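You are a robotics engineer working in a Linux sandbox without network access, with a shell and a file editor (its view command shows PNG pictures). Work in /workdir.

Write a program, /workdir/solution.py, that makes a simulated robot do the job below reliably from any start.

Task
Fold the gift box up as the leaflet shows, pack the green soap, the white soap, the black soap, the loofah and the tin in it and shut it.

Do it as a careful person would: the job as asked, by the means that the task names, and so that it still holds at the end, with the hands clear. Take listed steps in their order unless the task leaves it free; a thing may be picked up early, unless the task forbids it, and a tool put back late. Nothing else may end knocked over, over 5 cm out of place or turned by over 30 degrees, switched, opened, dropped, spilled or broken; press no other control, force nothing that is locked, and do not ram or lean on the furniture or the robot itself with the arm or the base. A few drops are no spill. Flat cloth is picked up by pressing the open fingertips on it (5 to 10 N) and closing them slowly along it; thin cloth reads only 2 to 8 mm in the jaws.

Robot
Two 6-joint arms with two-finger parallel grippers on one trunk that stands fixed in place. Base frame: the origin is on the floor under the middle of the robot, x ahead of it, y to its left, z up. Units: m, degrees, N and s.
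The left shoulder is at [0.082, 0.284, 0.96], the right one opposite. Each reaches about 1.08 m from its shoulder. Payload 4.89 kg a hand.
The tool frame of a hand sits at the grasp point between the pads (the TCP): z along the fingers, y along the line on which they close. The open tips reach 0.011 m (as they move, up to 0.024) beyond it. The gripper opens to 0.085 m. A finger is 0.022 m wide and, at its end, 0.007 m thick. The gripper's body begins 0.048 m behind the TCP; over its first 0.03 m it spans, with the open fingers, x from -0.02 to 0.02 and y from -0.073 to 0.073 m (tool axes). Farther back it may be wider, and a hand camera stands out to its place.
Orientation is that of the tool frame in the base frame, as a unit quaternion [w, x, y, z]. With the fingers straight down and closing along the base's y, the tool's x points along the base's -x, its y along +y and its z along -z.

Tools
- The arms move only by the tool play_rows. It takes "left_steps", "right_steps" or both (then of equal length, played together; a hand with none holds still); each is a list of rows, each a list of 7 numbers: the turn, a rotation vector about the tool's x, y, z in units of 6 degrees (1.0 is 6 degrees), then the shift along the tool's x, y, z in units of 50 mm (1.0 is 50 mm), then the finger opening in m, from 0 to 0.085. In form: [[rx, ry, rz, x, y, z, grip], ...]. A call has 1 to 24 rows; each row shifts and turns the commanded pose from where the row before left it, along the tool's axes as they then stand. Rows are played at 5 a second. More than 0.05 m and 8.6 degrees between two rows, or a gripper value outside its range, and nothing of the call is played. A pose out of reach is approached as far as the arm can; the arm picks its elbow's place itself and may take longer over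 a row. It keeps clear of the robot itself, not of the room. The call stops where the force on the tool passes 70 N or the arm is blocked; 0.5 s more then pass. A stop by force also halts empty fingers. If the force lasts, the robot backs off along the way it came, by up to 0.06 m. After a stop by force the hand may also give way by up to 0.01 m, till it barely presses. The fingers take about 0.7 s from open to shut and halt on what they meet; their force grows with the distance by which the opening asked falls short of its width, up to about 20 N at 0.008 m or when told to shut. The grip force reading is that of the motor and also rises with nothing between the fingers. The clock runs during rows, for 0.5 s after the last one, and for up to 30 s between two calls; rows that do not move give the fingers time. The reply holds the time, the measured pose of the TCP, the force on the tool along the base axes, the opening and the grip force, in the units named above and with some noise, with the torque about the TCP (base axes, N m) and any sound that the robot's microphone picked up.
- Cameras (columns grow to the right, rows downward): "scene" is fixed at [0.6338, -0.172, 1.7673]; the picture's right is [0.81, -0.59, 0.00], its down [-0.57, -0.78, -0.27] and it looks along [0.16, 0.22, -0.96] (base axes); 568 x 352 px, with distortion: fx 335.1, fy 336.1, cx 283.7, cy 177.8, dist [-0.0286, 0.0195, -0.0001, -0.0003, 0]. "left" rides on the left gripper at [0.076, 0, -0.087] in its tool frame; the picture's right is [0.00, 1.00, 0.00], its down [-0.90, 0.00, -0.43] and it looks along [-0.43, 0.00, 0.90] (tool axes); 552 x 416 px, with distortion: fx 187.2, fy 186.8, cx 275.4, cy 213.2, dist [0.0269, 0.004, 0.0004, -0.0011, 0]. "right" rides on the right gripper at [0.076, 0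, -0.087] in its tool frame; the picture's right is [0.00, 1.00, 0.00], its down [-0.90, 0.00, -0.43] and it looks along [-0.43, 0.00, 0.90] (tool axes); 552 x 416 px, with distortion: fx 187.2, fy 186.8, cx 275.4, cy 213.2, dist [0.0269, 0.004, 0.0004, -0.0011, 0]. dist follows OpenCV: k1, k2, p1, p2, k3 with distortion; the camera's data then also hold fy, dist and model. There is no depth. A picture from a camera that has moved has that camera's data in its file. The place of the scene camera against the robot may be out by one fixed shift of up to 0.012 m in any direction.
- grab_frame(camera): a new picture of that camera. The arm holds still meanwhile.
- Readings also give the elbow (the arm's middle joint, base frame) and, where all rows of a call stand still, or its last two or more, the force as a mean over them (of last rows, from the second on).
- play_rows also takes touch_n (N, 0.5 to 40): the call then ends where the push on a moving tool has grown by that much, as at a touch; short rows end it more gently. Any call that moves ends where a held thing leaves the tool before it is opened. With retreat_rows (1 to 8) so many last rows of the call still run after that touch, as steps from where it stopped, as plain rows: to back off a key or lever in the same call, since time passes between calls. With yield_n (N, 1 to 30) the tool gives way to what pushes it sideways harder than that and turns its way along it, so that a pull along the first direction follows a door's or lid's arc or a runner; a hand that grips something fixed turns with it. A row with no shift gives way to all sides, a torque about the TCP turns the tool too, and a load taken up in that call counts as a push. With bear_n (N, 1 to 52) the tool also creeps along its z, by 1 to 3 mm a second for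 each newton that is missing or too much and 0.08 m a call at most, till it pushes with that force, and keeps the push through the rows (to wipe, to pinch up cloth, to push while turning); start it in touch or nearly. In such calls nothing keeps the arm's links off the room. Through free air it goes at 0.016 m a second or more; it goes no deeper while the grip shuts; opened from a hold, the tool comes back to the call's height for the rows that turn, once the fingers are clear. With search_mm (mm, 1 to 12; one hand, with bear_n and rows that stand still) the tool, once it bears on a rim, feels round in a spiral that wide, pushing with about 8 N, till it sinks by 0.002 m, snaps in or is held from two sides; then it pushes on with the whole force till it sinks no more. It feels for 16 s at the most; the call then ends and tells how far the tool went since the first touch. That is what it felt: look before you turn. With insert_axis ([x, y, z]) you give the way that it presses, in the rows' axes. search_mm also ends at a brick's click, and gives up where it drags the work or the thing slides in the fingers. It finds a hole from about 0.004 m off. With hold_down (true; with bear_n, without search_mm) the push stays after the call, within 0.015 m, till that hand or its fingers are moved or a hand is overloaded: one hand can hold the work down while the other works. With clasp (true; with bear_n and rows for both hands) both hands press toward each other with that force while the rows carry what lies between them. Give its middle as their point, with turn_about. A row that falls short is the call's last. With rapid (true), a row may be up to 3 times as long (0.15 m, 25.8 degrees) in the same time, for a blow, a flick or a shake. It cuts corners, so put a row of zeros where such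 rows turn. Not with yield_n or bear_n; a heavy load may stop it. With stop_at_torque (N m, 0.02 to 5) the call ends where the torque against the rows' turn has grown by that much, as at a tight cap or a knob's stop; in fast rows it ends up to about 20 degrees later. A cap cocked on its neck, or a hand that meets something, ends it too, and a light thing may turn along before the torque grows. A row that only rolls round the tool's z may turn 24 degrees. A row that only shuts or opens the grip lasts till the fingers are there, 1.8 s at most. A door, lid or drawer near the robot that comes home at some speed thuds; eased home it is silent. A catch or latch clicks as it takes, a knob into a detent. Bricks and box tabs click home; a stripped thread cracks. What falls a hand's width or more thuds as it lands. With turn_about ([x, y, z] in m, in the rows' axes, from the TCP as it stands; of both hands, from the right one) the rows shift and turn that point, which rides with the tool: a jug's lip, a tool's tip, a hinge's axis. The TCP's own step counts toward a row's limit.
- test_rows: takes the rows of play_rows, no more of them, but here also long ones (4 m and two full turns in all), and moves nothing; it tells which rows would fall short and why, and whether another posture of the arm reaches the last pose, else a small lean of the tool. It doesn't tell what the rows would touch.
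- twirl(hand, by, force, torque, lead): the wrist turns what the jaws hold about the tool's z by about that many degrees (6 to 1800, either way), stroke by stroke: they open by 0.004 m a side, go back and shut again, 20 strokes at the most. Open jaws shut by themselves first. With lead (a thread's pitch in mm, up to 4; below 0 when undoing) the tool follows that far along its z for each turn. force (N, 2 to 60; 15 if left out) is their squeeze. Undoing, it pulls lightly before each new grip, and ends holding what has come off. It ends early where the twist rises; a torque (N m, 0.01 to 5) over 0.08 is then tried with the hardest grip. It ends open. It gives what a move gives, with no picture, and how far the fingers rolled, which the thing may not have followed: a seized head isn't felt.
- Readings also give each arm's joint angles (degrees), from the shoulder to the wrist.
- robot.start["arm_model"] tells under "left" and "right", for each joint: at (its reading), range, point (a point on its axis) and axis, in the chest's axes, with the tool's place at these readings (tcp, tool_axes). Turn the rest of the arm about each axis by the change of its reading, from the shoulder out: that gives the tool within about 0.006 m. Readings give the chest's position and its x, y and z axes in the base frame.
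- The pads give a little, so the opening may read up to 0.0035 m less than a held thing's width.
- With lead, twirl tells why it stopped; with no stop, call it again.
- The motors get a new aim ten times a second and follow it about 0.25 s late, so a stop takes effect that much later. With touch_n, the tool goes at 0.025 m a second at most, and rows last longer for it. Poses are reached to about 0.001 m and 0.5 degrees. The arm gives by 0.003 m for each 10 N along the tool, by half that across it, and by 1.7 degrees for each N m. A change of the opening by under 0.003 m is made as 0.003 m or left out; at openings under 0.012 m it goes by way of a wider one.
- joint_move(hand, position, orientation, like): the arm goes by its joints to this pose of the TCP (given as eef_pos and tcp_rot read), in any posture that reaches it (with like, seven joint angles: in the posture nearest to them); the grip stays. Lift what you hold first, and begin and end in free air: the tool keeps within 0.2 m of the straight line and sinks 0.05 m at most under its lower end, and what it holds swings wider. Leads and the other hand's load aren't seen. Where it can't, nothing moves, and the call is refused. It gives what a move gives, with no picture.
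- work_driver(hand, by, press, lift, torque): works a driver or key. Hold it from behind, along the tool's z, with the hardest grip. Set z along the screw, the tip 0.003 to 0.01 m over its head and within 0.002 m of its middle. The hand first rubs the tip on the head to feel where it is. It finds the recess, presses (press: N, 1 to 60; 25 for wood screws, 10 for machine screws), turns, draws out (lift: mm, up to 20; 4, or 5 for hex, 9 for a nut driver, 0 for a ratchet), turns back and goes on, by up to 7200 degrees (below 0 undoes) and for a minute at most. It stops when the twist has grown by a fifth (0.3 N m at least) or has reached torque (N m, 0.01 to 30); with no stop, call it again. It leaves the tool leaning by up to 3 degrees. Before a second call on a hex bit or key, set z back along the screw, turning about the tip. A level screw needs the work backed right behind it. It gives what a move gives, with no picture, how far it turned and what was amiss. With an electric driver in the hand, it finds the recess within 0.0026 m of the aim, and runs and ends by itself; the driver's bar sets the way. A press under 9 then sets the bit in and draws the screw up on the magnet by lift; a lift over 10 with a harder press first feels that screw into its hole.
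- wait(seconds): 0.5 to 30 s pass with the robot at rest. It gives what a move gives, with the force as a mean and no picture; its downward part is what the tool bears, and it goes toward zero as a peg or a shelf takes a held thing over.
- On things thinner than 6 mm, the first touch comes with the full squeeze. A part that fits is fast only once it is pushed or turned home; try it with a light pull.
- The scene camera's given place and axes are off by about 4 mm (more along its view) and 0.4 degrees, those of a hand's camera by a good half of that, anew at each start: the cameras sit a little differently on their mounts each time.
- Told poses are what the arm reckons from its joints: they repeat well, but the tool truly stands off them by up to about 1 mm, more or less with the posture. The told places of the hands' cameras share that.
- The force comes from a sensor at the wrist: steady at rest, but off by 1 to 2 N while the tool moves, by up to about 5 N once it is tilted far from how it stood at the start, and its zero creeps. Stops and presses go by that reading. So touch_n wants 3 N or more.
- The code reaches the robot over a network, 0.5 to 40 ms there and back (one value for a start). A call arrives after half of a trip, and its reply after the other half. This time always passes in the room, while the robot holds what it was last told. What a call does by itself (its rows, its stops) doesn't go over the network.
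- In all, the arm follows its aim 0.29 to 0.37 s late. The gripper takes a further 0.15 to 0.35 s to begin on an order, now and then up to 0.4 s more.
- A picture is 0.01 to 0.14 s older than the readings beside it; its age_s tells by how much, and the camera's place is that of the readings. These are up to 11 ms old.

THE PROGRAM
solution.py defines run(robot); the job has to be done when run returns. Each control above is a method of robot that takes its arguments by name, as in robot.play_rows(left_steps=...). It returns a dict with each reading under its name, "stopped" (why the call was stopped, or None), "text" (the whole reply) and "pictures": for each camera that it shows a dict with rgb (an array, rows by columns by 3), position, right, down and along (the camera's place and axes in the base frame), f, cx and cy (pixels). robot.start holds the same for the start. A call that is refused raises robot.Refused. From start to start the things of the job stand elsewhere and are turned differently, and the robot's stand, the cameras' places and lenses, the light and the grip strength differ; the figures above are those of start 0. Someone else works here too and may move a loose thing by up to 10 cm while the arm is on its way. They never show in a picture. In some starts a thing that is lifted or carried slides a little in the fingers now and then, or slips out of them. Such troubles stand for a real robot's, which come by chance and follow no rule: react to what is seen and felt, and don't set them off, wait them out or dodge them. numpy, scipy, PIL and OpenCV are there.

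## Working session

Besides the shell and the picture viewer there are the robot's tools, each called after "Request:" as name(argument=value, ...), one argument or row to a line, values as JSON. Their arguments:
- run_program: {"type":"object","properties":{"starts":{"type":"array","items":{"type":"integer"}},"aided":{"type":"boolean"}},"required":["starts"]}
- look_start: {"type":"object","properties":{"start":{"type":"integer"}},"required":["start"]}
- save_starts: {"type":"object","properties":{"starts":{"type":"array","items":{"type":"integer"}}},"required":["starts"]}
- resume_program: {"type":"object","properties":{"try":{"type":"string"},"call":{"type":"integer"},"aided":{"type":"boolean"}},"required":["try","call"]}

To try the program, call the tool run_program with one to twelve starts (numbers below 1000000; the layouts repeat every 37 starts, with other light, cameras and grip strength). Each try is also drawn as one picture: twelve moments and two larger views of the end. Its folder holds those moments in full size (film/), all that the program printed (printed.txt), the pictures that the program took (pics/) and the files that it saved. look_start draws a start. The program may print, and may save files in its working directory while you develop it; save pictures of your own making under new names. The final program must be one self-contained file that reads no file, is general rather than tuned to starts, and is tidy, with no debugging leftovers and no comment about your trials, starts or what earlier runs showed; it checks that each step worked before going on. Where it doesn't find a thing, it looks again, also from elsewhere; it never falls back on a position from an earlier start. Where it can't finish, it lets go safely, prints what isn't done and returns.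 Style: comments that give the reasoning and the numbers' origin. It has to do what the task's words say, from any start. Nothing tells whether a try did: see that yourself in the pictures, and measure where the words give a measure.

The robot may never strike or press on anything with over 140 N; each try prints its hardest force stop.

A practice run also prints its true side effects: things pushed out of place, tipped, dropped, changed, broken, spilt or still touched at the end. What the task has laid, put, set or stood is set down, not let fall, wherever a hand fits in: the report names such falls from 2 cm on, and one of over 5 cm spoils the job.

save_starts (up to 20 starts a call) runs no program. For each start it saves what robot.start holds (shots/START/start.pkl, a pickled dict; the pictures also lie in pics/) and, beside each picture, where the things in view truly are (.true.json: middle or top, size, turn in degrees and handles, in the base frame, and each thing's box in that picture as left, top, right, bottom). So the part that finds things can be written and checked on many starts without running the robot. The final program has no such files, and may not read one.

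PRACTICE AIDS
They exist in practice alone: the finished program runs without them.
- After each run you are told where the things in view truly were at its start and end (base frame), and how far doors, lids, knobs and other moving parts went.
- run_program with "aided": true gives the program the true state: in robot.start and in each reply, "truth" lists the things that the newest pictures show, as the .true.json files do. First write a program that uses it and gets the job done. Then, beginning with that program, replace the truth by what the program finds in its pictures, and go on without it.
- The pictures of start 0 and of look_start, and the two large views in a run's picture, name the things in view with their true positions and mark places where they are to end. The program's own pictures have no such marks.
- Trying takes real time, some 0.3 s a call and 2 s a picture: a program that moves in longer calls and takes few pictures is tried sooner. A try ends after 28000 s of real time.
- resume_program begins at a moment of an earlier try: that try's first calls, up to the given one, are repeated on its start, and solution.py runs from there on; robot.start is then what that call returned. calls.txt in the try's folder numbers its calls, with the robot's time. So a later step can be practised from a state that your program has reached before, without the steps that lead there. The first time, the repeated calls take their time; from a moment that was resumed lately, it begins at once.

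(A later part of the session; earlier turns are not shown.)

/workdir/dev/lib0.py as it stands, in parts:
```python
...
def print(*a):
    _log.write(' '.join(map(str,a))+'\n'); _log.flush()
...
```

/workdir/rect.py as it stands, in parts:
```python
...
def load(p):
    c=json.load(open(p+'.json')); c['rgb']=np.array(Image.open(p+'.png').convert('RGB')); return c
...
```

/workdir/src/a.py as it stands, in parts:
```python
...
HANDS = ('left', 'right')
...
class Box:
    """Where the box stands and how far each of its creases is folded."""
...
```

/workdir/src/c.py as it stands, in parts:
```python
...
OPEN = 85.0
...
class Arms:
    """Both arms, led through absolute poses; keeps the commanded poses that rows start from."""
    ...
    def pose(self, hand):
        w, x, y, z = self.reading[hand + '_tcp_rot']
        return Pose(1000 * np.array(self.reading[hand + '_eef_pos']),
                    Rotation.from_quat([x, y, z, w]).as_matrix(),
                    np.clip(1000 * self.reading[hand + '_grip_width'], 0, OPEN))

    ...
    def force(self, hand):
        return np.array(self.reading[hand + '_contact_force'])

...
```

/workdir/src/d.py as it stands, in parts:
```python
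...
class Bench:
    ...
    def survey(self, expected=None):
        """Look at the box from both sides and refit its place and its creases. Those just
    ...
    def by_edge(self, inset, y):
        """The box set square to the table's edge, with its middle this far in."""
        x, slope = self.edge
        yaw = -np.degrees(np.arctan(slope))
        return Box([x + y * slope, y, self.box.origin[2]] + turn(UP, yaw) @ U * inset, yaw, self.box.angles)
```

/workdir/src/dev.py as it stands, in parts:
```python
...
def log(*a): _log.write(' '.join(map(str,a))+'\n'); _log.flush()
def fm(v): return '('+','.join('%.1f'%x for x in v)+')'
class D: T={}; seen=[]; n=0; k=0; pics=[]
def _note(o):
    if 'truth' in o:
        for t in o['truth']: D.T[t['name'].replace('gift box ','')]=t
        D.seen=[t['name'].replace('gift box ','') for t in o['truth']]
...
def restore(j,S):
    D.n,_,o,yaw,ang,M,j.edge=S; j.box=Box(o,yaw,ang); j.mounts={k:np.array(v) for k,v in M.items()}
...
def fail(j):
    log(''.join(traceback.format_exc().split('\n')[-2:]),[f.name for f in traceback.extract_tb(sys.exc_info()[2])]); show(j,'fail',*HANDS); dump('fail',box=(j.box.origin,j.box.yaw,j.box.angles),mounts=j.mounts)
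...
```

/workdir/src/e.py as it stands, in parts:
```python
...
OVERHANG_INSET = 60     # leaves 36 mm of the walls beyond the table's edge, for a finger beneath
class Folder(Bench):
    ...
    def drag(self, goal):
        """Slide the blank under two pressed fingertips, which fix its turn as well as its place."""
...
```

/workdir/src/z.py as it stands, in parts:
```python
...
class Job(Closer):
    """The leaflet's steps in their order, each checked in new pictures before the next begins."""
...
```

```bash
cd /workdir && cat src/z.py src/g.py src/dev.py src/run.py; cat B; ls runs/074_start4 runs/074_start4/film; cat runs/074_start4/calls.txt | cut -c1-200 | tail -30
```

```text
def ears(which, angle):
    return {f'{side} {end} ear': angle for side in SIDES for end in ('front', 'back') if which in (side, end)}


# A step, the crease angles that it should leave, and what brings the box to where it is done.
Step = namedtuple('Step', 'what action expected prepare', defaults=[None])


class Job(Closer):
    """The leaflet's steps in their order, each checked in new pictures before the next begins."""

    def steps(self):
        to_edge, onto_table = partial(self.bring_to_edge, slack=9), self.bring_onto_table
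        # Pressed on the table as its side is folded over, an ear is left bent outward.
        return [
            Step('raise the far side', self.fold_far_side, {'far side': 90, **ears('far', -30)}, to_edge),
            Step('raise the near side', self.fold_near_side, {'near side': 90, **ears('near', -30)}, to_edge),
            Step('turn the back ears in', self.fold_back_ears, ears('back', 89)),
            Step('turn the front ears in', self.fold_front_ears, ears('front', 89)),
            Step('lock the front wall', self.fold_front_wall,
                 {'front wall': 90, 'wall top': 88, 'inner wall': 91}, to_edge),
            Step('raise the back wall', self.fold_back_wall, {'back wall': 44, 'lid': 0}, to_edge),
            Step('fold the near wing', partial(self.fold_wing, 'near'), {'near wing': 87}),
            Step('fold the far wing', partial(self.fold_wing, 'far'), {'far wing': 87, 'flap': -7}),
            Step('fold the flap', self.fold_flap, {'flap': 66}),
            Step('pack the goods', self.pack, {}, onto_table),
            Step('shut the lid', self.shut, {'back wall': 88, 'lid': 92, 'flap': 87}, onto_table)]

    def as_expected(self, expected):
        """Whether the pictures show the creases at these angles. An outline gives an angle to
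        about 3 degrees, an ear's shade to about 6; twice that is allowed."""
        views = self.survey(expected)
        angles = self.box.angles
        for name, angle in expected.items():
            if 'ear' in name and angle > 0 and abs(ear_angle(views, self.box, name) - angle) > 15:
                return False
            if name in OUTLINED and angle > 0 and angles[name] < angle - 9:
                return False
        # A lid that is shut lies level, whichever of its two creases gives more.
        return expected.get('lid', 0) < 90 or angles['back wall'] + angles['lid'] > 173

    def back_off(self):
        """Set down what is carried, let go of the card and draw both hands back."""
        if self.arms.holding:
            self.feel_down(self.arms.tip('left')[2], self.box.origin[2])
            self.let_go(min(self.arms.pose('left').grip + 8, OPEN))
        # The hand that holds the box down goes last.
        for hand in sorted(HANDS, key=lambda hand: self.arms.force(hand)[2]):
            self.arms.resume(hand)
            gap = self.arms.pose(hand).grip
            if gap > self.arms.aim[hand].grip + 1.5:
                self.arms.grip(hand, min(gap + 20, OPEN))
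            self.arms.shift(hand, -70 * self.arms.aim[hand].axes[:, 2], step=15, rest=3)
            self.arms.resume(hand)
            self.arms.shift(hand, max(TABLE_GUESS + 180 - self.arms.tip(hand)[2], 0) * UP)

    def work(self, step):
        for _ in range(3):
            try:
                if step.prepare:
                    step.prepare()
                step.action()
            except Trouble as trouble:
                print(f'Trying to {step.what}: {trouble}.')
                self.back_off()
                self.survey(step.expected)
                continue
            if self.as_expected(step.expected):
                return
        raise Trouble(f'three tries to {step.what} failed')


def run(robot):
    job = Job(robot)
    steps = job.steps()
    try:
        job.find_blank()
        job.bring_to_edge()
        while steps:
            job.work(steps[0])
            del steps[0]
        print('The box is folded, packed and shut.')
    except Trouble as trouble:
        print(f"Stopped: {trouble}. Not done: {', '.join(step.what for step in steps)}.")
        try:
            job.back_off()
        except Trouble as trouble:
            print(f'The hands could not be drawn back: {trouble}.')


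class Closer(Packer):
    """Step 9 of the leaflet. The right hand swings the lid over and then backs the box; the left
    one tucks the flap in with its lower finger and presses the lid down with its upper one."""

    def on_lid(self, wall, lid, s=105, gap=0):
        axes = tool(0, 0, np.interp(wall + lid, [44, 90, 160], [-52, -40, -30]))
        return self.push(axes, 'lid', (0, LID_V - s), {'back wall': wall, 'lid': lid}, gap)

    def on_back(self, z, gap):
        return self.peg(tool(0, -5, -25), [0, -HALF_V, z], -V, gap)

    def tucking(self, panel, spot, ajar, flap, lean, gap=0):
        """A finger of the left hand on the lid or its flap, with the lid `ajar` degrees open."""
        turned, shift = fold({'back wall': 89, 'lid': 91 - ajar, 'flap': flap})[panel]
        return self.at(turned @ [0, spot, -gap] + shift, tool(0, -5, lean), 28, 1 if panel == 'flap' else -1)

    def on_flap(self, ajar, flap, lean, gap=0):
        return self.tucking('flap', FLAP_V - 21, ajar, flap, lean, gap)

    def on_top(self, ajar, lean, gap=0):
        return self.tucking('lid', LID_V - 112, ajar, 90, lean, gap)

    def spread_sides(self):
        """The wings clear upright sides by only 0.5 mm, so the sides are pushed out as far as their
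        front ears allow, which is about 1 mm."""
        above = self.at([0, 20, 240], tool(0, 0, -12))
        self.go('right', above)
        for side in SIDES:
            self.set_side('right', side, 83)
        self.go('right', above, self.lookout('right')._replace(grip=0))

    def swing_lid(self):
        wall, lid = self.box.angles['back wall'], self.box.angles['lid']
        self.hold_front_wall()
        self.spread_sides()
        self.go('right', self.on_lid(wall, lid, 190, 25), rest=3)
        # The back wall comes upright first, so that the wings come down inside the sides.
        self.go('right', self.on_lid(wall, lid, gap=15),
                *(self.on_lid(angle, lid + 1) for angle in np.linspace(wall, 86, 5)),
                *(self.on_lid(88, max(angle, lid)) for angle in (15, 30)))
        # The lid's crease takes about 2 N.
        if not self.go('right', *(self.on_lid(89, angle, 95) for angle in (36, 42, 52, 62)), touch_n=10):
            raise Trouble('a wing caught on its side')
        self.unpin('left', (0, 3, 25))

    def tuck_flap(self):
        self.go('left', self.at([0, 100, 68], tool(0, -5, 55)), self.at([0, 115, 100], tool(0, -5, 40), 28),
                self.on_flap(29, 66, 35, 25))
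        self.go('left', self.on_flap(29, 66, 35, 3), self.on_flap(26, 68, 35), step=10)
        self.go('right', self.on_lid(89, 62, 85, 20), *(self.on_back(z, gap) for z, gap in (
            (110, 5), (60, 12), (38, 12), (38, 0))), rest=1)
        # Bent past square, the flap's edge passes 6 mm inside the front wall.
        for stage in ((24, 80, 38), (21, 95, 42), (18, 107, 45), (14, 107, 45), (11, 105, 45)):
            self.go('left', self.on_flap(*stage), step=8)
        for stage in ((10.5, 40), (9.5, 30), (7, 18)):
            self.go('left', self.on_top(*stage), step=8)

    def shut(self):
        """A lid whose flap is out springs back by far more than 30 degrees; one that stands less
        ajar than that only has to be pressed."""
        if self.box.angles['back wall'] + self.box.angles['lid'] < 150:
            self.swing_lid()
            self.tuck_flap()
        else:
            self.arms.play({'left': [self.on_top(0, 0, 90)],
                            'right': [self.on_back(80, 40), self.on_back(38, 15), self.on_back(38, 0)]})
        # Aiming 2 degrees past level presses with about 10 N, held till the crease has set.
        for stage in ((4, 6), (1, 0), (0, -2), (-1, -2), (-2, -2)):
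            self.go('left', self.on_top(*stage), step=8)
        self.arms.wait(8)
        self.go('left', self.on_top(0, 0, 5), step=4)
        self.go('right', self.on_back(38, 15))
        self.arms.play({'left': [self.on_top(0, 0, 50)], 'right': [self.on_back(80, 40)]}, step=15)

# ======== dev hooks
import pickle, time, sys, traceback
np.set_printoptions(suppress=True,precision=1,linewidth=200)
_log=open('log.txt','w')
def log(*a): _log.write(' '.join(map(str,a))+'\n'); _log.flush()
def fm(v): return '('+','.join('%.1f'%x for x in v)+')'
class D: T={}; seen=[]; n=0; k=0; pics=[]
def _note(o):
    if 'truth' in o:
        for t in o['truth']: D.T[t['name'].replace('gift box ','')]=t
        D.seen=[t['name'].replace('gift box ','') for t in o['truth']]
_call=Arms.call
def call(s,control,**k):
    o=_call(s,control,**k); D.n+=1; _note(o)
    if control=='grab_frame': D.pics.append((k['camera'],o['pictures'][k['camera']],o.get('truth')))
    ex=[l for l in o['text'].split('\n') if l and not l.startswith(('stops so far','time_s','left_','right_','chest','left joints','right joints','hardest press'))]
    if ex and control not in('grab_frame','test_rows') and not ('touch_n' in k and 'as much as was asked' in o['text']): log('   !! #%d'%D.n,' '.join(ex)[:160])
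    return o
Arms.call=call
def dump(tag,**k):
    pickle.dump(dict(pics=D.pics,**k),open('d%02d_%s.pkl'%(D.k,tag),'wb')); D.k+=1; D.pics=[]
PIV={'right side':(-96.6,0),'left side':(96.6,0),'front wall':(0,71.6),'back wall':(0,-71.6),'gift box':(0,0)}
def nm(n): return n.replace('right','near').replace('left','far').replace('lid wing','wing').replace('lid flap','flap')
def ab(n): return ''.join(w[0] for w in nm(n).split()).upper() if n!='lid' else 'LID'
def truebox(T):
    piv=dict(PIV)
    if 'back wall' in T and abs(T['back wall']['now'])<2: piv.update({'lid':(0,-116.6),'lid flap':(0,-249.6)})
    if 'front wall' in T and abs(T['front wall']['now'])<2: piv.update({'wall top':(0,116.5),'inner wall':(0,123.3)})
    ns=[n for n in piv if n in T]; A=np.array([piv[n] for n in ns],float); B=1000*np.array([T[n].get('pivot',T[n]['centre'])[:2] for n in ns])
    a0=A-A.mean(0);b0=B-B.mean(0); a=np.degrees(np.arctan2((a0[:,0]*b0[:,1]-a0[:,1]*b0[:,0]).sum(),(a0*b0).sum()))
    return Box([*(B.mean(0)-turn(UP,a)[:2,:2]@A.mean(0)),740],a,{nm(n):t['now'] for n,t in T.items() if 'now' in t})
AB={'front wall':'FW','far wing':'FWG','near wing':'NWG','flap':'FL'}
def sh(n): return AB.get(nm(n),ab(n))
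def report(j,tag):
    T={x['name'].replace('gift box ',''):x for c,p,t in D.pics[-2:] for x in t or []}
    out='%s #%d t=%.0f box=%s %.1f'%(tag,D.n,j.arms.reading['time_s'],fm(j.box.origin[:2]),j.box.yaw)
    tb=truebox(T) if 'gift box' in T else None
    if tb: out+=' err=%s %.1f'%(fm((j.box.origin-tb.origin)[:2]),j.box.yaw-tb.yaw)
    out+=' sh=%.2f '%(share(j.support) if j.support else 0)+' '.join('%s=%.0f'%(sh(n),a)+('/%.0f'%tb.angles[n] if tb and n in tb.angles else '') for n,a in j.box.angles.items() if n in OUTLINED or tb and abs(tb.angles.get(n,a)-a)>3)
    log(out); dump(tag,box=(j.box.origin,j.box.yaw,j.box.angles),mounts=j.mounts,edge=j.edge)
    open('state.txt','a').write(repr((D.n,tag,j.box.origin.tolist(),float(j.box.yaw),{k:float(v) for k,v in j.box.angles.items()},{k:v.tolist() for k,v in j.mounts.items()},None if j.edge is None else list(map(float,j.edge))))+'\n')
def restore(j,S):
    D.n,_,o,yaw,ang,M,j.edge=S; j.box=Box(o,yaw,ang); j.mounts={k:np.array(v) for k,v in M.items()}
_survey=Bench.survey
def survey(j,*a,**k):
    try: return _survey(j,*a,**k)
    finally: report(j,sh(list(a[0])[0]) if a and a[0] else 'look')
Bench.survey=survey
def show(j,tag,*hs):
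    log('  %s #%d'%(tag,D.n),*['%s p=%s F=%s w=%.1f'%(h[0],fm(j.tip(h)),fm(j.arms.force(h)@j.box.axes),j.arms.pose(h).grip) for h in hs],' '.join('%s=%.0f'%(sh(n),D.T[n]['now']) for n in D.seen if abs(D.T[n].get('now',0))>.6 and abs(D.T[n]['now']-j.box.angles.get(nm(n),0))>2.5))
def good_err(j,n):
    t=D.T.get(n); g=j.goods.get(n)
    if t is None or g is None: return ''
    c=1000*np.array(t['centre'])+[0,0,9]
    return '%s true=%s y%.0f tilt%.0f err=%s m=%.2f'%(n[:5],fm(j.box.local(c)),t['yaw']-j.box.yaw,t['tilt'],fm(g.top-c),g.match)
def wrap(cls,name,after):
    f=getattr(cls,name)
    def g(j,*a,**k):
        r=f(j,*a,**k); after(j,r,*a); return r
    setattr(cls,name,g)
wrap(Packer,'locate',lambda j,r,n:log('locate #%d t=%.0f'%(D.n,j.arms.reading['time_s']),good_err(j,n)))
wrap(Packer,'pick',lambda j,r,n,a,g,s:log('  pick',bool(r),fm(g),s,good_err(j,n),'w=%.1f'%j.arms.pose('left').grip,fm(j.tip('left'))))
wrap(Packer,'feel_down',lambda j,r,*a:log('  felt',fm(j.tip('left'))))
def fail(j):
    log(''.join(traceback.format_exc().split('\n')[-2:]),[f.name for f in traceback.extract_tb(sys.exc_info()[2])]); show(j,'fail',*HANDS); dump('fail',box=(j.box.origin,j.box.yaw,j.box.angles),mounts=j.mounts)
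wrap(Arms,'grip',lambda a,r,h,w:log('  grip %s %.0f -> %.1f F=%.0f'%(h[0],w,r,a.reading[h+'_grasp_force'])) if r<w-1.5 or r>w+1.5 else 0)
def trace(j):
    inner=Arms.call
    def call(s,control,**k):
        o=inner(s,control,**k)
        if control in('play_rows','wait') and D.trace:
            T={}
            for c in HANDS:
                r=inner(s,'grab_frame',camera=c); T.update({t['name'].replace('gift box ',''):t for t in r['truth']})
            g=T.get('gift box'); hs=[h for h in HANDS if h+'_steps' in k]
            log('  #%d'%D.n,*['%s %s F%s'%(h[0],fm(j.tip(h)),fm(s.force(h)@j.box.axes)) for h in hs],g and 'box %s %.0f t%.0f'%(fm(j.box.local(1000*np.array(g['centre']))),(g['yaw']-j.box.yaw+90)%180-90,g['tilt']),
                ' '.join('%s=%.0f'%(sh(n),T[n]['now']) for n in T if nm(n) in OUTLINED and (nm(n) in('back wall','lid','flap') or abs(T[n]['now']-89)>2.5)))
        return o
    Arms.call=call; D.trace=True
wrap(Packer,'find_fallen',lambda j,r,n:log('  fallen',r and (fm(j.box.local(r.top)),round(r.yaw-j.box.yaw),r.size),good_err(j,n)))
wrap(Packer,'lay_flat',lambda j,r,n,g,s:log('  laid #%d'%D.n,n,fm(g),s))
_fc=find_change
def find_change(b,a,k):
    r=_fc(b,a,k); pickle.dump((b,a,k),open('chg%03d.pk'%D.n,'wb')); log('  change',r and [fm(np.atleast_1d(x)) for x in r]); return r
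wrap(Packer,'slide_free',lambda j,r,n,p:log('  slid #%d'%D.n,n,fm(j.box.local(p))))
STATE=None
FROM=0
_run=run
def _after_blank(j,r):
    report(j,'cal') if j.support else dump('cal',box=(j.box.origin,j.box.yaw,j.box.angles),mounts=j.mounts); log('edge',fm([j.edge[0],j.edge[1]*1000,j.box.origin[2]]))
wrap(Bench,'find_blank',_after_blank)
_bo=Job.back_off
def _back_off(j):
    if sys.exc_info()[0]: fail(j)
    _bo(j)
Job.back_off=_back_off
_ea=ear_angle
def ear_angle(v,b,n):
    a=_ea(v,b,n); log('  ear',n,a); return a
wrap(Job,'as_expected',lambda j,r,e:r or log('  !! NOT as expected',e))
def run(robot):
    _note(robot.start)
    if not STATE: return _run(robot)
    j=Job(robot); restore(j,STATE)
    try:
        for s in j.steps()[FROM:]: j.work(s)
    except Trouble: fail(j)

_ap=Bench.approach
def _approach(j,hand,*p):
    global fit_box
    fb=fit_box
    def f(v,b,**k):
        now,s=fb(v,b,**k); log('  appr',hand[0],'sh=%.2f n=%d d=%s %.1f'%(share(s),sum(x[0] for x in s.values()),fm((now.origin-b.origin)[:2]),now.yaw-b.yaw)); dump('appr',box=(b.origin,b.yaw,b.angles),mounts=j.mounts); return now,s
    fit_box=f
    try: _ap(j,hand,*p)
    finally: fit_box=fb
Bench.approach=_approach
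#!/usr/bin/env python3
"B [final | RUN TAG-or-call]: build solution.py"
import sys,glob,py_compile
a=sys.argv[1:]; rd=lambda f:open(f).read()
s=''.join(rd(f) for f in sorted(glob.glob('/workdir/src/[a-h].py')))
s+=rd('/workdir/src/z.py')
if a!=['final']:
    r=rd('/workdir/src/run.py')
    if a:
        l=[l for l in open(sorted(glob.glob('/workdir/runs/%s*'%a[0]))[0]+'/state.txt') if l.startswith('(%s,'%a[1])][-1]
        r=r.replace('STATE=None','STATE='+l.strip()).replace('FROM=0','FROM='+a[2])
    s+=rd('/workdir/src/dev.py')+r
open('/workdir/solution.py','w').write(s); py_compile.compile('/workdir/solution.py',doraise=True)
runs/074_start4:
calls.txt
d00_cal.pkl
d01_look.pkl
d02_look.pkl
d03_look.pkl
d04_fail.pkl
film
film.png
log.txt
pics
printed.txt
solution.py
state.txt

runs/074_start4/film:
00_0s.png
01_0s.png
02_12s.png
03_18s.png
04_24s.png
05_29s.png
06_41s.png
07_47s.png
08_53s.png
09_59s.png
10_73s.png
11_74s.png
22 28.9 s play_rows
23 32.2 s play_rows
24 33.3 s play_rows
25 35.2 s play_rows
26 35.2 s grab_frame
27 35.2 s grab_frame
28 37.3 s play_rows
29 39.2 s play_rows
30 40.7 s play_rows
31 44.0 s play_rows
32 45.0 s play_rows
33 47.1 s play_rows
34 47.1 s grab_frame
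35 47.1 s grab_frame
36 49.2 s play_rows
37 51.1 s play_rows
38 52.6 s play_rows
39 55.9 s play_rows
40 57.0 s play_rows
41 58.8 s play_rows
42 58.8 s grab_frame
43 58.9 s grab_frame
44 60.4 s play_rows
45 62.2 s play_rows
46 63.7 s play_rows
47 67.2 s play_rows
48 69.5 s play_rows
49 70.8 s play_rows
50 73.1 s play_rows
51 74.4 s play_rows
```

```bash
cd /workdir && cat runs/074_start4/printed.txt | cut -c1-300; cat runs/074_start4/state.txt | cut -c1-200; ls runs/074_start4/pics; grep -l "" runs/*_start4/log.txt; for f in runs/*_start4/log.txt; do echo $f; head -8 $f | cut -c1-150; done
```

```text
Stopped: a move was stopped: stopped in row 13 (left hand): the force on the tool passed its limit at 70 N (the readings are from after the stop); the commanded pose is now the measured one. Not done: raise the far side, raise the near side, turn the back ears in, turn the front ears in, lock the fr
(27, 'look', [708.4686371802104, -60.77475265074015, 739.280004589631], -7.637826598856412, {}, {'scene': [0.0, 0.0, 0.0, 0.0, 0.0, 0.0], 'left': [2.8363387974032714, 1.3584521526853084, 0.14421529974
(35, 'look', [698.4514515721014, -62.029696885992344, 739.2812743063913], -3.6778269262082697, {}, {'scene': [0.0, 0.0, 0.0, 0.0, 0.0, 0.0], 'left': [2.8363387974032714, 1.3584521526853084, 0.14421529
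(43, 'look', [695.7049321933024, -61.01841715359503, 739.2812907538362], -3.31366338471117, {}, {'scene': [0.0, 0.0, 0.0, 0.0, 0.0, 0.0], 'left': [2.8363387974032714, 1.3584521526853084, 0.14421529974
000_left.json
000_left.png
000_right.json
000_right.png
000_scene.json
000_scene.png
001_scene.json
001_scene.png
003_left.json
003_left.png
004_right.json
004_right.png
007_left.json
007_left.png
008_right.json
008_right.png
011_left.json
011_left.png
012_right.json
012_right.png
014_left.json
014_left.png
015_right.json
015_right.png
022_left.json
022_left.png
023_right.json
023_right.png
032_left.json
032_left.png
033_right.json
033_right.png
042_left.json
042_left.png
043_right.json
043_right.png
052_left.json
052_left.png
053_right.json
053_right.png
runs/037_start4/log.txt
runs/042_start4/log.txt
runs/074_start4/log.txt
runs/037_start4/log.txt
frame [ 0.7911 -0.031 ] -27.72 n 6 res 0.0005
press    #4 t=7 l p=(-9.8,89.2,4.8) e=(0.2,-0.6,4.8) F=(-1.7,-0.4,9.3) r p=(-10.5,-170.4,4.6) e=(-0.5,-0.5,4.6) F=(-1.9,-2.0,11.7) |  | box [-0. -0.  
dragged  #5 t=10 l p=(-7.4,90.4,5.0) e=(2.3,0.5,4.9) F=(5.6,0.5,8.2) r p=(-10.2,-169.4,4.8) e=(-0.2,0.6,4.8) F=(-2.9,2.4,11.9) |  | box [16.  3.  2.] 
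frame [ 0.7358 -0.057 ] -5.93 n 6 res 0.0004
pin      #12 t=17 l p=(-44.4,13.8,5.3) e=(0.0,0.0,0.0) F=(-4.6,0.7,29.7) |  | box [ 0. -0.  1.] 174.0 0
-0.29256793521503793 44.178357279125606
up       #16 t=27 r p=(98.2,-5.6,29.7) e=(3.7,-0.7,2.9) F=(11.4,-2.5,2.8) w=63.2 | LS=39 | box [-1. -0.  1.] 174.0 0
rel      #17 t=28 r p=(116.4,-4.9,4.7) e=(-0.4,0.0,0.0) F=(0.1,-0.3,0.3) w=60.3 | LS=16 | box [-1. -0.  1.] 174.0 0
runs/042_start4/log.txt
touch [ 754.8 -113.   742.1] [-0.3 -0.2  1.3]
[ 754.8 -113.   742.2] [-0.1 -0.3  0.4]
[-0.1 -0.4 -0.5]
runs/074_start4/log.txt
edge (626.4,0.2,739.3)
look #27 t=35 box=(708.5,-60.8) -7.6 err=(0.1,0.5) 0.0 sh=0.88 
look #35 t=47 box=(698.5,-62.0) -3.7 err=(0.1,0.8) 0.0 sh=0.86 
look #43 t=59 box=(695.7,-61.0) -3.3 err=(-0.2,0.7) 0.1 sh=0.90 
   !! #47 stopped in row 13 (left hand): the force on the tool passed its limit at 70 N (the readings are from after the stop); the commanded pose is 
<run_path>.Trouble: a move was stopped: stopped in row 13 (left hand): the force on the tool passed its limit at 70 N (the readings are from after the
  fail #47 l p=(-10.0,89.7,6.5) F=(-0.9,-1.2,0.7) w=0.0 r p=(-7.8,-170.1,5.8) F=(-0.7,-1.2,3.0) w=0.0 
```

View /workdir/runs/074_start4/film.png

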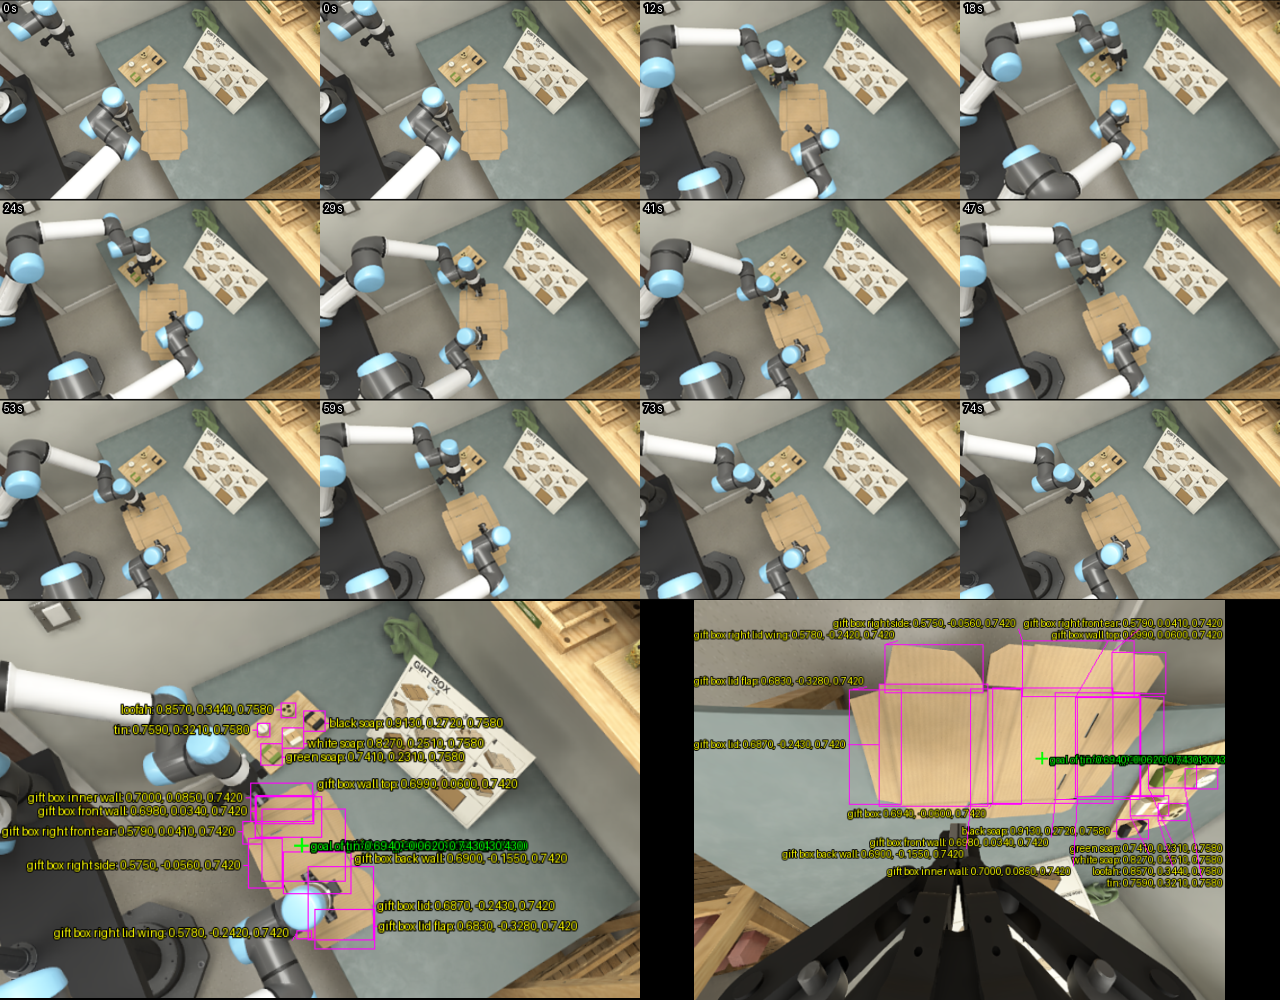

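```bash
cd /workdir && cp src/run.py dev/run_all.py && cat > src/run.py <<'E'
STATE=None
FROM=0
def run(robot):
    _note(robot.start)
    j=Job(robot); restore(j,STATE)
    for h in HANDS: j.arms.aim[h]=j.arms.aim[h]._replace(grip=OPEN)
    _play=Arms.play
    def play(s,ways,step=40,rest=0,**o):
        n=max(map(len,ways.values()))
        for i in range(n):
            _play(s,{h:[w[i]] for h,w in ways.items()},step,rest if i==n-1 else 0,**o)
            log('#%d'%D.n,*['%s aim=%s at=%s F=%s el=%s'%(h[0],fm(s.aim[h].place),fm(s.pose(h).place-s.aim[h].place),fm(s.force(h)),fm(1000*np.array(s.reading[h+'_elbow']))) for h in HANDS], fm(s.reading['left_joint angles']))
    Arms.play=play
    goal=j.by_edge(OVERHANG_INSET,-60); start=j.box; gain=1.7
    try: j.drag(Box(start.origin+gain*(goal.origin-start.origin),start.yaw+gain*(goal.yaw-start.yaw)))
    except Trouble: fail(j)
    j.box=start; j.survey()
E
./B 074_start4 43 0
```

```text
(no output)
```

Request:
resume_program(
  try="074_start4",
  call=43,
  aided=true,
)

```text
start 4: the program ran to its end; ended at 78 s after 20 calls; force stops 0; side effects: none; picture: runs/075_start4/film.png
truly, at the start (base frame, m): gift box middle [0.791, -0.031, 0.741], turned 152.0 degrees; green soap middle [0.741, 0.231, 0.758], turned -73.0 degrees; gift box inside top [0.79, -0.033, 0.743], turned 152.0 degrees; white soap middle [0.827, 0.251, 0.758], turned -84.0 degrees; black soap middle [0.913, 0.272, 0.758], turned -72.0 degrees; loofah middle [0.857, 0.344, 0.758], turned -77.0 degrees; tin middle [0.759, 0.321, 0.758], turned -77.0 degrees; gift box right back ear middle [0.642, -0.059, 0.741], turned to 0.0 degrees (shut 90.0, open 0.0); gift box right lid wing middle [0.608, -0.145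, 0.741], turned to 0.0 degrees (shut 90.0, open 0.0); gift box right side middle [0.685, 0.024, 0.741], turned to 0.0 degrees (shut 90.0, open 0.0); gift box back wall middle [0.747, -0.115, 0.741], turned to -0.0 degrees (shut 90.0, open 0.0); gift box lid middle [0.706, -0.193, 0.741], turned to -0.0 degrees (shut 90.0, open 0.0); gift box lid flap middle [0.667, -0.268, 0.741], turned to 0.0 degrees (shut 90.0, open 0.0); gift box right front ear middle [0.73, 0.11, 0.741], turned to -0.0 degrees (shut 90.0, open 0.0); gift box front wall middle [0.835, 0.053, 0.741], turned to -0.0 degrees (shut 90.0, open 0.0); gift box left lid wing middle [0.801, -0.246, 0.741], turned to 0.0 degrees (shut 90.0, open 0.0)
truly, at the end (base frame, m): gift box middle [0.689, -0.06, 0.742], turned 180.0 degrees; green soap middle [0.741, 0.231, 0.758], turned -73.0 degrees; gift box inside top [0.689, -0.062, 0.743], turned 180.0 degrees; white soap middle [0.827, 0.251, 0.758], turned -84.0 degrees; black soap middle [0.913, 0.272, 0.758], turned -72.0 degrees; loofah middle [0.857, 0.344, 0.758], turned -77.0 degrees; tin middle [0.759, 0.321, 0.758], turned -77.0 degrees; gift box inner wall middle [0.69, 0.085, 0.742], turned to 0.0 degrees (shut 90.0, open 0.0); gift box wall top middle [0.69, 0.06, 0.742], turned to 0.1 degrees (shut 90.0, open 0.0); gift box lid middle [0.688, -0.244, 0.741], turned to 0.0 degrees (shut 90.0, open 0.0); gift box front wall middle [0.689, 0.034, 0.742], turned to -0.0 degrees (shut 90.0, open 0.0); gift box back wall middle [0.689, -0.155, 0.742], turned to -0.0 degrees (shut 90.0, open 0.0); gift box left lid wing middle [0.797, -0.247, 0.742], turned to 0.1 degrees (shut 90.0, open 0.0); gift box left front ear middle [0.808, 0.036, 0.742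], turned to 0.0 degrees (shut 90.0, open 0.0); gift box lid flap middle [0.688, -0.328, 0.742], turned to 0.0 degrees (shut 90.0, open 0.0); gift box left back ear middle [0.807, -0.155, 0.742], turned to 0.0 degrees (shut 90.0, open 0.0)
truly, parts that move: gift box right back ear turns from 90 (shut) to 0 (open) degrees: 0 at the start, 0 to 0 on the way, 0 at the end; gift box right lid wing turns from 90 (shut) to 0 (open) degrees: 0 at the start, 0 to 0.1 on the way, 0.1 at the end; gift box right side turns from 90 (shut) to 0 (open) degrees: 0 at the start, 0 to 0 on the way, 0 at the end; gift box back wall turns from 90 (shut) to 0 (open) degrees: -0 at the start, -0 to -0 on the way, -0 at the end; gift box lid turns from 90 (shut) to 0 (open) degrees: -0 at the start, -0 to -0 on the way, 0 at the end; gift box lid flap turns from 90 (shut) to 0 (open) degrees: 0 at the start, 0 to 0 on the way, 0 at the end; gift box right front ear turns from 90 (shut) to 0 (open) degrees: -0 at the start, -0 to -0 on the way, 0 at the end; gift box front wall turns from 90 (shut) to 0 (open) degrees: -0 at the start, -0 to -0 on the way, -0 at the end
```

```bash
cd /workdir && cat runs/075*/log.txt | cut -c1-260 | head -40
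```

```text
#44 l aim=(684.9,33.8,872.3) at=(0.4,0.6,-0.3) F=(-0.1,0.6,-0.8) el=(284.0,334.0,1311.1) r aim=(669.4,-233.8,872.3) at=(0.3,0.1,0.3) F=(0.2,-0.4,1.2) el=(232.1,-409.0,1349.1) (19.4,34.4,0.0,93.0,144.5,84.7,18.1)
#45 l aim=(684.9,33.8,782.3) at=(0.4,0.2,0.1) F=(-0.6,0.4,-0.1) el=(329.0,318.0,1272.9) r aim=(669.4,-233.8,782.3) at=(-0.3,0.6,-0.0) F=(-0.7,-0.5,1.3) el=(296.8,-406.1,1313.0) (19.4,42.6,0.0,95.1,154.8,84.7,18.1)
#46 l aim=(684.9,33.8,762.3) at=(0.9,0.3,5.3) F=(-2.3,1.2,9.7) el=(336.9,314.9,1265.0) r aim=(669.4,-233.8,762.3) at=(-0.4,0.2,5.6) F=(-2.2,-0.8,12.6) el=(308.0,-406.1,1304.9) (19.4,44.1,0.0,95.2,156.6,84.6,18.1)
#47 l aim=(682.8,33.9,762.3) at=(2.8,0.3,5.4) F=(3.0,0.1,9.3) el=(336.9,314.9,1265.0) r aim=(669.5,-233.9,762.3) at=(-0.5,0.3,5.6) F=(-2.5,-0.4,13.0) el=(308.0,-406.1,1304.9) (19.5,44.1,0.0,95.5,157.3,84.9,18.8)
#48 l aim=(680.7,33.9,762.3) at=(3.3,0.2,5.8) F=(4.6,1.0,8.4) el=(336.0,314.0,1266.0) r aim=(669.6,-234.0,762.3) at=(-0.6,0.4,5.6) F=(-2.5,-0.3,12.9) el=(308.0,-406.1,1304.9) (19.7,44.0,0.0,95.8,157.8,85.4,19.4)
#49 l aim=(678.6,34.0,762.3) at=(3.4,0.1,5.6) F=(5.1,0.8,8.2) el=(335.0,313.9,1265.9) r aim=(669.7,-234.0,762.3) at=(-0.7,0.4,5.6) F=(-2.9,-0.6,12.7) el=(307.9,-407.0,1304.9) (19.7,43.9,0.0,96.1,158.0,85.4,19.4)
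#50 l aim=(676.5,34.0,762.3) at=(3.1,0.0,5.5) F=(5.4,-0.1,9.3) el=(334.0,313.0,1267.1) r aim=(669.8,-234.0,762.3) at=(0.0,0.4,5.4) F=(-1.9,-0.6,13.0) el=(308.0,-407.9,1305.0) (19.9,43.7,0.0,96.4,157.9,85.8,20.5)
#51 l aim=(674.4,34.0,762.3) at=(2.6,0.4,5.4) F=(5.8,0.4,9.7) el=(333.0,314.0,1268.0) r aim=(669.9,-234.1,762.3) at=(-0.1,0.5,5.4) F=(-2.4,-0.4,13.7) el=(308.0,-407.9,1305.0) (19.9,43.5,0.0,96.9,158.4,85.7,21.1)
#52 l aim=(672.3,34.0,762.3) at=(3.4,0.1,5.5) F=(5.3,1.1,9.0) el=(331.9,312.9,1269.1) r aim=(670.0,-234.1,762.3) at=(-0.1,0.6,5.4) F=(-2.9,-0.1,12.9) el=(308.0,-407.9,1305.0) (20.1,43.4,0.0,97.3,158.9,86.0,21.7)
#53 l aim=(670.2,34.1,762.3) at=(3.6,0.0,5.4) F=(5.7,0.9,9.0) el=(331.0,313.1,1269.1) r aim=(670.0,-234.1,762.3) at=(-0.0,0.5,5.4) F=(-2.9,-0.1,12.7) el=(308.0,-407.9,1305.0) (20.2,43.3,0.0,97.5,159.0,86.1,21.8)
#54 l aim=(668.1,34.1,762.3) at=(3.0,0.0,5.6) F=(5.2,1.2,8.4) el=(330.0,311.9,1270.0) r aim=(670.1,-234.1,762.3) at=(-0.0,0.5,5.4) F=(-3.2,0.1,13.3) el=(308.1,-409.0,1304.9) (20.4,43.1,0.0,97.9,159.2,86.4,22.8)
#55 l aim=(666.0,34.1,762.3) at=(3.4,-0.4,5.5) F=(5.1,0.6,9.0) el=(329.2,312.0,1271.0) r aim=(670.2,-234.0,762.3) at=(-0.1,0.4,5.4) F=(-2.6,0.1,13.0) el=(308.1,-409.0,1304.9) (20.4,43.0,0.0,98.2,159.5,86.4,22.9)
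#56 l aim=(664.0,34.1,762.3) at=(3.4,-0.3,5.7) F=(5.7,-0.4,9.4) el=(328.0,311.9,1272.0) r aim=(670.3,-234.0,762.3) at=(-0.1,0.4,5.6) F=(-3.0,-0.2,12.8) el=(308.1,-409.0,1304.9) (20.6,42.8,0.0,98.5,159.7,86.7,23.9)
#57 l aim=(661.9,34.0,762.3) at=(3.1,-0.2,5.4) F=(5.2,0.0,8.6) el=(327.0,312.0,1271.9) r aim=(670.4,-233.9,762.3) at=(-0.0,0.4,5.6) F=(-2.9,0.3,13.1) el=(308.1,-409.0,1304.9) (20.7,42.7,0.0,98.9,159.9,86.8,24.0)
#58 l aim=(659.8,34.0,762.3) at=(3.1,-0.2,5.5) F=(5.3,-0.5,8.8) el=(326.0,311.1,1273.0) r aim=(670.5,-233.9,762.3) at=(0.2,0.5,5.6) F=(-3.0,0.1,12.7) el=(308.1,-409.0,1304.9) (20.8,42.5,0.0,99.2,160.1,87.1,25.0)
#59 l aim=(657.3,34.0,762.3) at=(3.2,0.1,5.3) F=(5.0,0.7,8.9) el=(325.2,311.0,1274.0) r aim=(672.7,-232.6,762.3) at=(-0.7,-0.3,5.4) F=(-4.9,-2.7,13.0) el=(309.0,-409.0,1304.0) (20.9,42.4,0.0,99.5,160.2,87.2,25.2)
#60 l aim=(659.8,34.0,774.3) at=(-0.1,-0.1,-0.0) F=(-0.9,0.5,-1.8) el=(320.9,313.0,1278.0) r aim=(670.5,-233.9,774.3) at=(-0.0,0.3,0.3) F=(-0.4,0.0,0.3) el=(303.0,-408.9,1308.8) (20.9,41.6,0.0,99.3,158.5,87.1,25.1)
#61 l aim=(706.7,91.9,910.0) at=(0.2,0.0,-0.2) F=(-1.5,0.0,0.2) el=(302.0,365.9,1304.9) r aim=(706.7,-213.9,910.0) at=(-0.5,-0.2,0.6) F=(1.1,-0.7,0.0) el=(278.0,-410.1,1325.0) (10.9,35.7,0.0,78.3,111.8,74.2,10.1)
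look #63 t=78 box=(689.2,-59.7) -0.2 err=(0.3,0.7) 0.0 sh=0.91 
```

```bash
cd /workdir && cat > src/run.py <<'E'
STATE=None
FROM=0
def run(robot):
    _note(robot.start)
    j=Job(robot); restore(j,STATE)
    for h in HANDS: j.arms.aim[h]=j.arms.aim[h]._replace(grip=OPEN)
    inner=Arms.call
    def call(s,control,**k):
        o=inner(s,control,**k)
        if control=='play_rows': log(o['text'].replace('\n',' | ')[:900])
        return o
    Arms.call=call
    goal=j.by_edge(OVERHANG_INSET,-60); start=j.box; gain=1.7
    try: j.drag(Box(start.origin+gain*(goal.origin-start.origin),start.yaw+gain*(goal.yaw-start.yaw)))
    except Trouble: fail(j)
    j.box=start; j.survey()
E
./B 074_start4 43 0; python3 - <<'E'
import pickle
s=pickle.load(open('/workdir/shots/4/start.pkl','rb'))
for j in s['arm_model']['left'].get('joints',[]) if isinstance(s['arm_model']['left'],dict) else []: print(j)
E
```

```text
(no output)
```

Request:
resume_program(
  try="074_start4",
  call=43,
  aided=true,
)

```text
start 4: the program ran to its end; ended at 70 s after 8 calls; force stops 0; side effects: none; picture: runs/076_start4/film.png
truly, at the start (base frame, m): gift box middle [0.791, -0.031, 0.741], turned 152.0 degrees; green soap middle [0.741, 0.231, 0.758], turned -73.0 degrees; gift box inside top [0.79, -0.033, 0.743], turned 152.0 degrees; white soap middle [0.827, 0.251, 0.758], turned -84.0 degrees; black soap middle [0.913, 0.272, 0.758], turned -72.0 degrees; loofah middle [0.857, 0.344, 0.758], turned -77.0 degrees; tin middle [0.759, 0.321, 0.758], turned -77.0 degrees; gift box right back ear middle [0.642, -0.059, 0.741], turned to 0.0 degrees (shut 90.0, open 0.0); gift box right lid wing middle [0.608, -0.145, 0.741], turned to 0.0 degrees (shut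 90.0, open 0.0); gift box right side middle [0.685, 0.024, 0.741], turned to 0.0 degrees (shut 90.0, open 0.0); gift box back wall middle [0.747, -0.115, 0.741], turned to -0.0 degrees (shut 90.0, open 0.0); gift box lid middle [0.706, -0.193, 0.741], turned to -0.0 degrees (shut 90.0, open 0.0); gift box lid flap middle [0.667, -0.268, 0.741], turned to 0.0 degrees (shut 90.0, open 0.0); gift box right front ear middle [0.73, 0.11, 0.741], turned to -0.0 degrees (shut 90.0, open 0.0); gift box front wall middle [0.835, 0.053, 0.741], turned to -0.0 degrees (shut 90.0, open 0.0); gift box left lid wing middle [0.801, -0.246, 0.741], turned to 0.0 degrees (shut 90.0, open 0.0)
truly, at the end (base frame, m): gift box middle [0.687, -0.06, 0.742], turned -180.0 degrees; green soap middle [0.741, 0.231, 0.758], turned -73.0 degrees; gift box inside top [0.687, -0.062, 0.743], turned -180.0 degrees; white soap middle [0.827, 0.251, 0.758], turned -84.0 degrees; black soap middle [0.913, 0.272, 0.758], turned -72.0 degrees; loofah middle [0.857, 0.344, 0.758], turned -77.0 degrees; tin middle [0.759, 0.321, 0.758], turned -77.0 degrees; gift box inner wall middle [0.686, 0.085, 0.742], turned to 0.0 degrees (shut 90.0, open 0.0); gift box lid middle [0.688, -0.243, 0.741], turned to 0.0 degrees (shut 90.0, open 0.0); gift box wall top middle [0.686, 0.06, 0.742], turned to 0.1 degrees (shut 90.0, open 0.0); gift box front wall middle [0.686, 0.034, 0.742], turned to -0.0 degrees (shut 90.0, open 0.0); gift box back wall middle [0.688, -0.154, 0.742], turned to -0.0 degrees (shut 90.0, open 0.0); gift box left lid wing middle [0.797, -0.245, 0.742], turned to 0.1 degrees (shut 90.0, open 0.0); gift box left front ear middle [0.805, 0.038, 0.742], turned to 0.0 degrees (shut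 90.0, open 0.0); gift box lid flap middle [0.689, -0.328, 0.742], turned to 0.0 degrees (shut 90.0, open 0.0); gift box left back ear middle [0.807, -0.153, 0.742], turned to 0.0 degrees (shut 90.0, open 0.0)
truly, parts that move: gift box right back ear turns from 90 (shut) to 0 (open) degrees: 0 at the start, 0 to 0 on the way, 0 at the end; gift box right lid wing turns from 90 (shut) to 0 (open) degrees: 0 at the start, 0 to 0.1 on the way, 0.1 at the end; gift box right side turns from 90 (shut) to 0 (open) degrees: 0 at the start, 0 to 0 on the way, 0 at the end; gift box back wall turns from 90 (shut) to 0 (open) degrees: -0 at the start, -0 to -0 on the way, -0 at the end; gift box lid turns from 90 (shut) to 0 (open) degrees: -0 at the start, -0 to -0 on the way, 0 at the end; gift box lid flap turns from 90 (shut) to 0 (open) degrees: 0 at the start, 0 to 0 on the way, 0 at the end; gift box right front ear turns from 90 (shut) to 0 (open) degrees: -0 at the start, -0 to -0 on the way, 0 at the end; gift box front wall turns from 90 (shut) to 0 (open) degrees: -0 at the start, -0 to -0 on the way, -0 at the end
```

```bash
cd /workdir && cat runs/076*/log.txt | cut -c1-900 | head -20
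```

```text
time_s: 60.1 | left_eef_pos: [0.6854, 0.0345, 0.872] | left_tcp_rot: [0.126, 0.018, 0.988, -0.091] | left_contact_force: [-0.1, 0.6, -0.8] | left_moment: [-0.14, 0.01, -0.01] | left_grip_width: 0.0 | left_grasp_force: 18.7 | left_joint angles: [19.4, 34.4, 0.0, 93.0, 144.5, 84.7, 18.1] | left_elbow: [0.2838, 0.3339, 1.3112] | right_eef_pos: [0.6696, -0.2346, 0.8729] | right_tcp_rot: [0.129, 0.04, 0.987, 0.085] | right_contact_force: [0.0, -0.3, 1.1] | right_moment: [0.07, 0.06, 0.02] | right_grip_width: 0.0 | right_grasp_force: 18.5 | right_joint angles: [1.4, 23.8, 0.0, 110.2, 149.7, 81.3, 7.2] | right_elbow: [0.2311, -0.4091, 1.349] | left joints allow a turn about the tool's z of: [190.0, -150.0] | right joints allow a turn about the tool's z of: [160.0, -180.0] | chest position: [-0.0, 0.0, 0.9599] | chest axes: [[1.0, -0.0001, 0.0], [0.0001, 1.0, 0.0], [0.0, 0.0, 1.0]]
time_s: 62.0 | left_eef_pos: [0.6855, 0.0342, 0.7824] | left_tcp_rot: [0.126, 0.018, 0.988, -0.091] | left_contact_force: [-0.6, 0.4, -0.1] | left_mean force: [-0.15, 0.29, -0.67] | left_moment: [-0.11, -0.06, 0.01] | left_grip_width: 0.0 | left_grasp_force: 18.6 | left_joint angles: [19.4, 42.6, 0.0, 95.1, 154.8, 84.7, 18.1] | left_elbow: [0.3291, 0.318, 1.2729] | right_eef_pos: [0.6688, -0.2336, 0.7825] | right_tcp_rot: [0.132, 0.039, 0.987, 0.082] | right_contact_force: [-0.7, -0.5, 1.3] | right_mean force: [-0.22, -0.12, 1.32] | right_moment: [0.09, -0.06, 0.02] | right_grip_width: 0.0 | right_grasp_force: 19.0 | right_joint angles: [1.6, 33.8, 0.0, 112.8, 162.5, 81.7, 7.3] | right_elbow: [0.296, -0.4059, 1.3129] | left joints allow a turn about the tool's z of: [190.0, -150.0] | right joints allow a turn about the tool's z of: [160.0, -180.0] | chest position: [0.0001, 0.0, 0.9599] 
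time_s: 63.5 | left_eef_pos: [0.6859, 0.0342, 0.7677] | left_tcp_rot: [0.128, 0.018, 0.987, -0.093] | left_contact_force: [-2.5, 1.4, 9.9] | left_moment: [-0.1, -0.01, 0.01] | left_grip_width: 0.0 | left_grasp_force: 13.0 | left_joint angles: [19.3, 44.1, 0.0, 95.2, 156.6, 84.6, 18.1] | left_elbow: [0.337, 0.3152, 1.2651] | right_eef_pos: [0.6691, -0.2339, 0.7678] | right_tcp_rot: [0.133, 0.039, 0.987, 0.083] | right_contact_force: [-1.9, -0.6, 12.2] | right_moment: [0.11, 0.1, 0.03] | right_grip_width: 0.0 | right_grasp_force: 12.9 | right_joint angles: [1.6, 35.8, 0.0, 112.9, 164.6, 81.6, 7.3] | right_elbow: [0.3081, -0.4061, 1.3048] | left joints allow a turn about the tool's z of: [190.0, -150.0] | right joints allow a turn about the tool's z of: [160.0, -180.0] | chest position: [-0.0004, 0.0001, 0.9599] | chest axes: [[1.0, 0.0, 0.0006], [0.0, 1.0, -0.0001], [-0.0006, 0.0001, 1.0]]
time_s: 66.8 | left_eef_pos: [0.6609, 0.0342, 0.7679] | left_tcp_rot: [0.137, -0.031, 0.986, -0.086] | left_contact_force: [5.3, 1.5, 9.1] | left_moment: [-0.12, -0.06, 0.0] | left_grip_width: 0.0 | left_grasp_force: 13.1 | left_joint angles: [20.9, 42.4, 0.0, 99.6, 160.4, 87.1, 25.0] | left_elbow: [0.325, 0.311, 1.2741] | right_eef_pos: [0.6721, -0.2336, 0.7676] | right_tcp_rot: [0.126, -0.009, 0.988, 0.087] | right_contact_force: [-4.3, -2.1, 13.2] | right_moment: [-0.03, 0.17, 0.06] | right_grip_width: 0.0 | right_grasp_force: 13.7 | right_joint angles: [1.1, 35.9, 0.0, 111.9, 162.5, 80.2, 1.3] | right_elbow: [0.309, -0.4081, 1.3038] | left joints allow a turn about the tool's z of: [200.0, -150.0] | right joints allow a turn about the tool's z of: [170.0, -170.0] | chest position: [-0.0003, 0.0001, 0.9599] | chest axes: [[1.0, 0.0, 0.0005], [0.0, 1.0, -0.0001], [-0.0005, 0.0001, 1.0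]
time_s: 67.9 | left_eef_pos: [0.6599, 0.0345, 0.7738] | left_tcp_rot: [0.132, -0.031, 0.987, -0.084] | left_contact_force: [-0.1, 0.2, -1.5] | left_moment: [-0.08, -0.04, -0.02] | left_grip_width: 0.0 | left_grasp_force: 18.6 | left_joint angles: [20.8, 41.6, 0.0, 99.4, 158.7, 86.9, 24.9] | left_elbow: [0.321, 0.3129, 1.2779] | right_eef_pos: [0.6706, -0.2345, 0.7746] | right_tcp_rot: [0.127, -0.009, 0.988, 0.088] | right_contact_force: [-0.4, -0.3, 1.0] | right_moment: [0.05, -0.02, 0.0] | right_grip_width: 0.0 | right_grasp_force: 18.9 | right_joint angles: [1.0, 34.9, 0.0, 112.2, 161.9, 80.2, 1.3] | right_elbow: [0.303, -0.409, 1.3089] | left joints allow a turn about the tool's z of: [200.0, -150.0] | right joints allow a turn about the tool's z of: [170.0, -170.0] | chest position: [0.0001, 0.0, 0.9599] | chest axes: [[1.0, 0.0, 0.0], [0.0, 1.0, 0.0], [0.0, 0.0, 1.0]]
time_s: 69.8 | left_eef_pos: [0.7073, 0.0924, 0.9098] | left_tcp_rot: [-0.045, 0.005, 0.99, -0.131] | left_contact_force: [-0.8, -0.4, -1.1] | left_mean force: [-1.28, -0.17, -0.21] | left_moment: [-0.01, -0.09, 0.02] | left_grip_width: 0.0853 | left_grasp_force: 0.1 | left_joint angles: [10.9, 35.8, 0.0, 78.0, 111.4, 74.3, 9.9] | left_elbow: [0.303, 0.3659, 1.3048] | right_eef_pos: [0.7071, -0.2141, 0.9106] | right_tcp_rot: [-0.044, -0.006, 0.99, 0.132] | right_contact_force: [0.5, -0.5, -0.1] | right_mean force: [0.17, -0.29, 0.46] | right_moment: [0.08, 0.06, 0.04] | right_grip_width: 0.0853 | right_grasp_force: 0.0 | right_joint angles: [0.7, 30.9, 0.0, 85.2, 111.1, 74.8, -0.7] | right_elbow: [0.278, -0.4098, 1.325] | left joints allow a turn about the tool's z of: [180.0, -160.0] | right joints allow a turn about the tool's z of: [170.0, -170.0] | chest position: [0.0001, 0.0, 0.959
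look #51 t=70 box=(687.0,-59.5) 0.5 err=(0.1,0.9) 0.0 sh=0.91 
```

```bash
cd /workdir && cat > src/run.py <<'E'
STATE=None
FROM=0
def run(robot):
    _note(robot.start)
    j=Job(robot); restore(j,STATE)
    inner=Arms.call
    def call(s,control,**k):
        o=inner(s,control,**k)
        if control=='play_rows': log(o['text'].replace('\n',' | ')[:1500])
        return o
    Arms.call=call
    _play=Arms.play; n=[0]
    def play(s,ways,step=40,rest=0,**o):
        n[0]+=1
        if n[0]<=3:
            for h in ways: s.aim[h]=ways[h][-1]
            return True
        return _play(s,ways,step,rest,**o)
    Arms.play=play
    goal=j.by_edge(OVERHANG_INSET,-60); start=j.box; gain=1.7
    try: j.drag(Box(start.origin+gain*(goal.origin-start.origin),start.yaw+gain*(goal.yaw-start.yaw)))
    except Trouble: fail(j)
E
./B 074_start4 43 0
```

```text
(no output)
```

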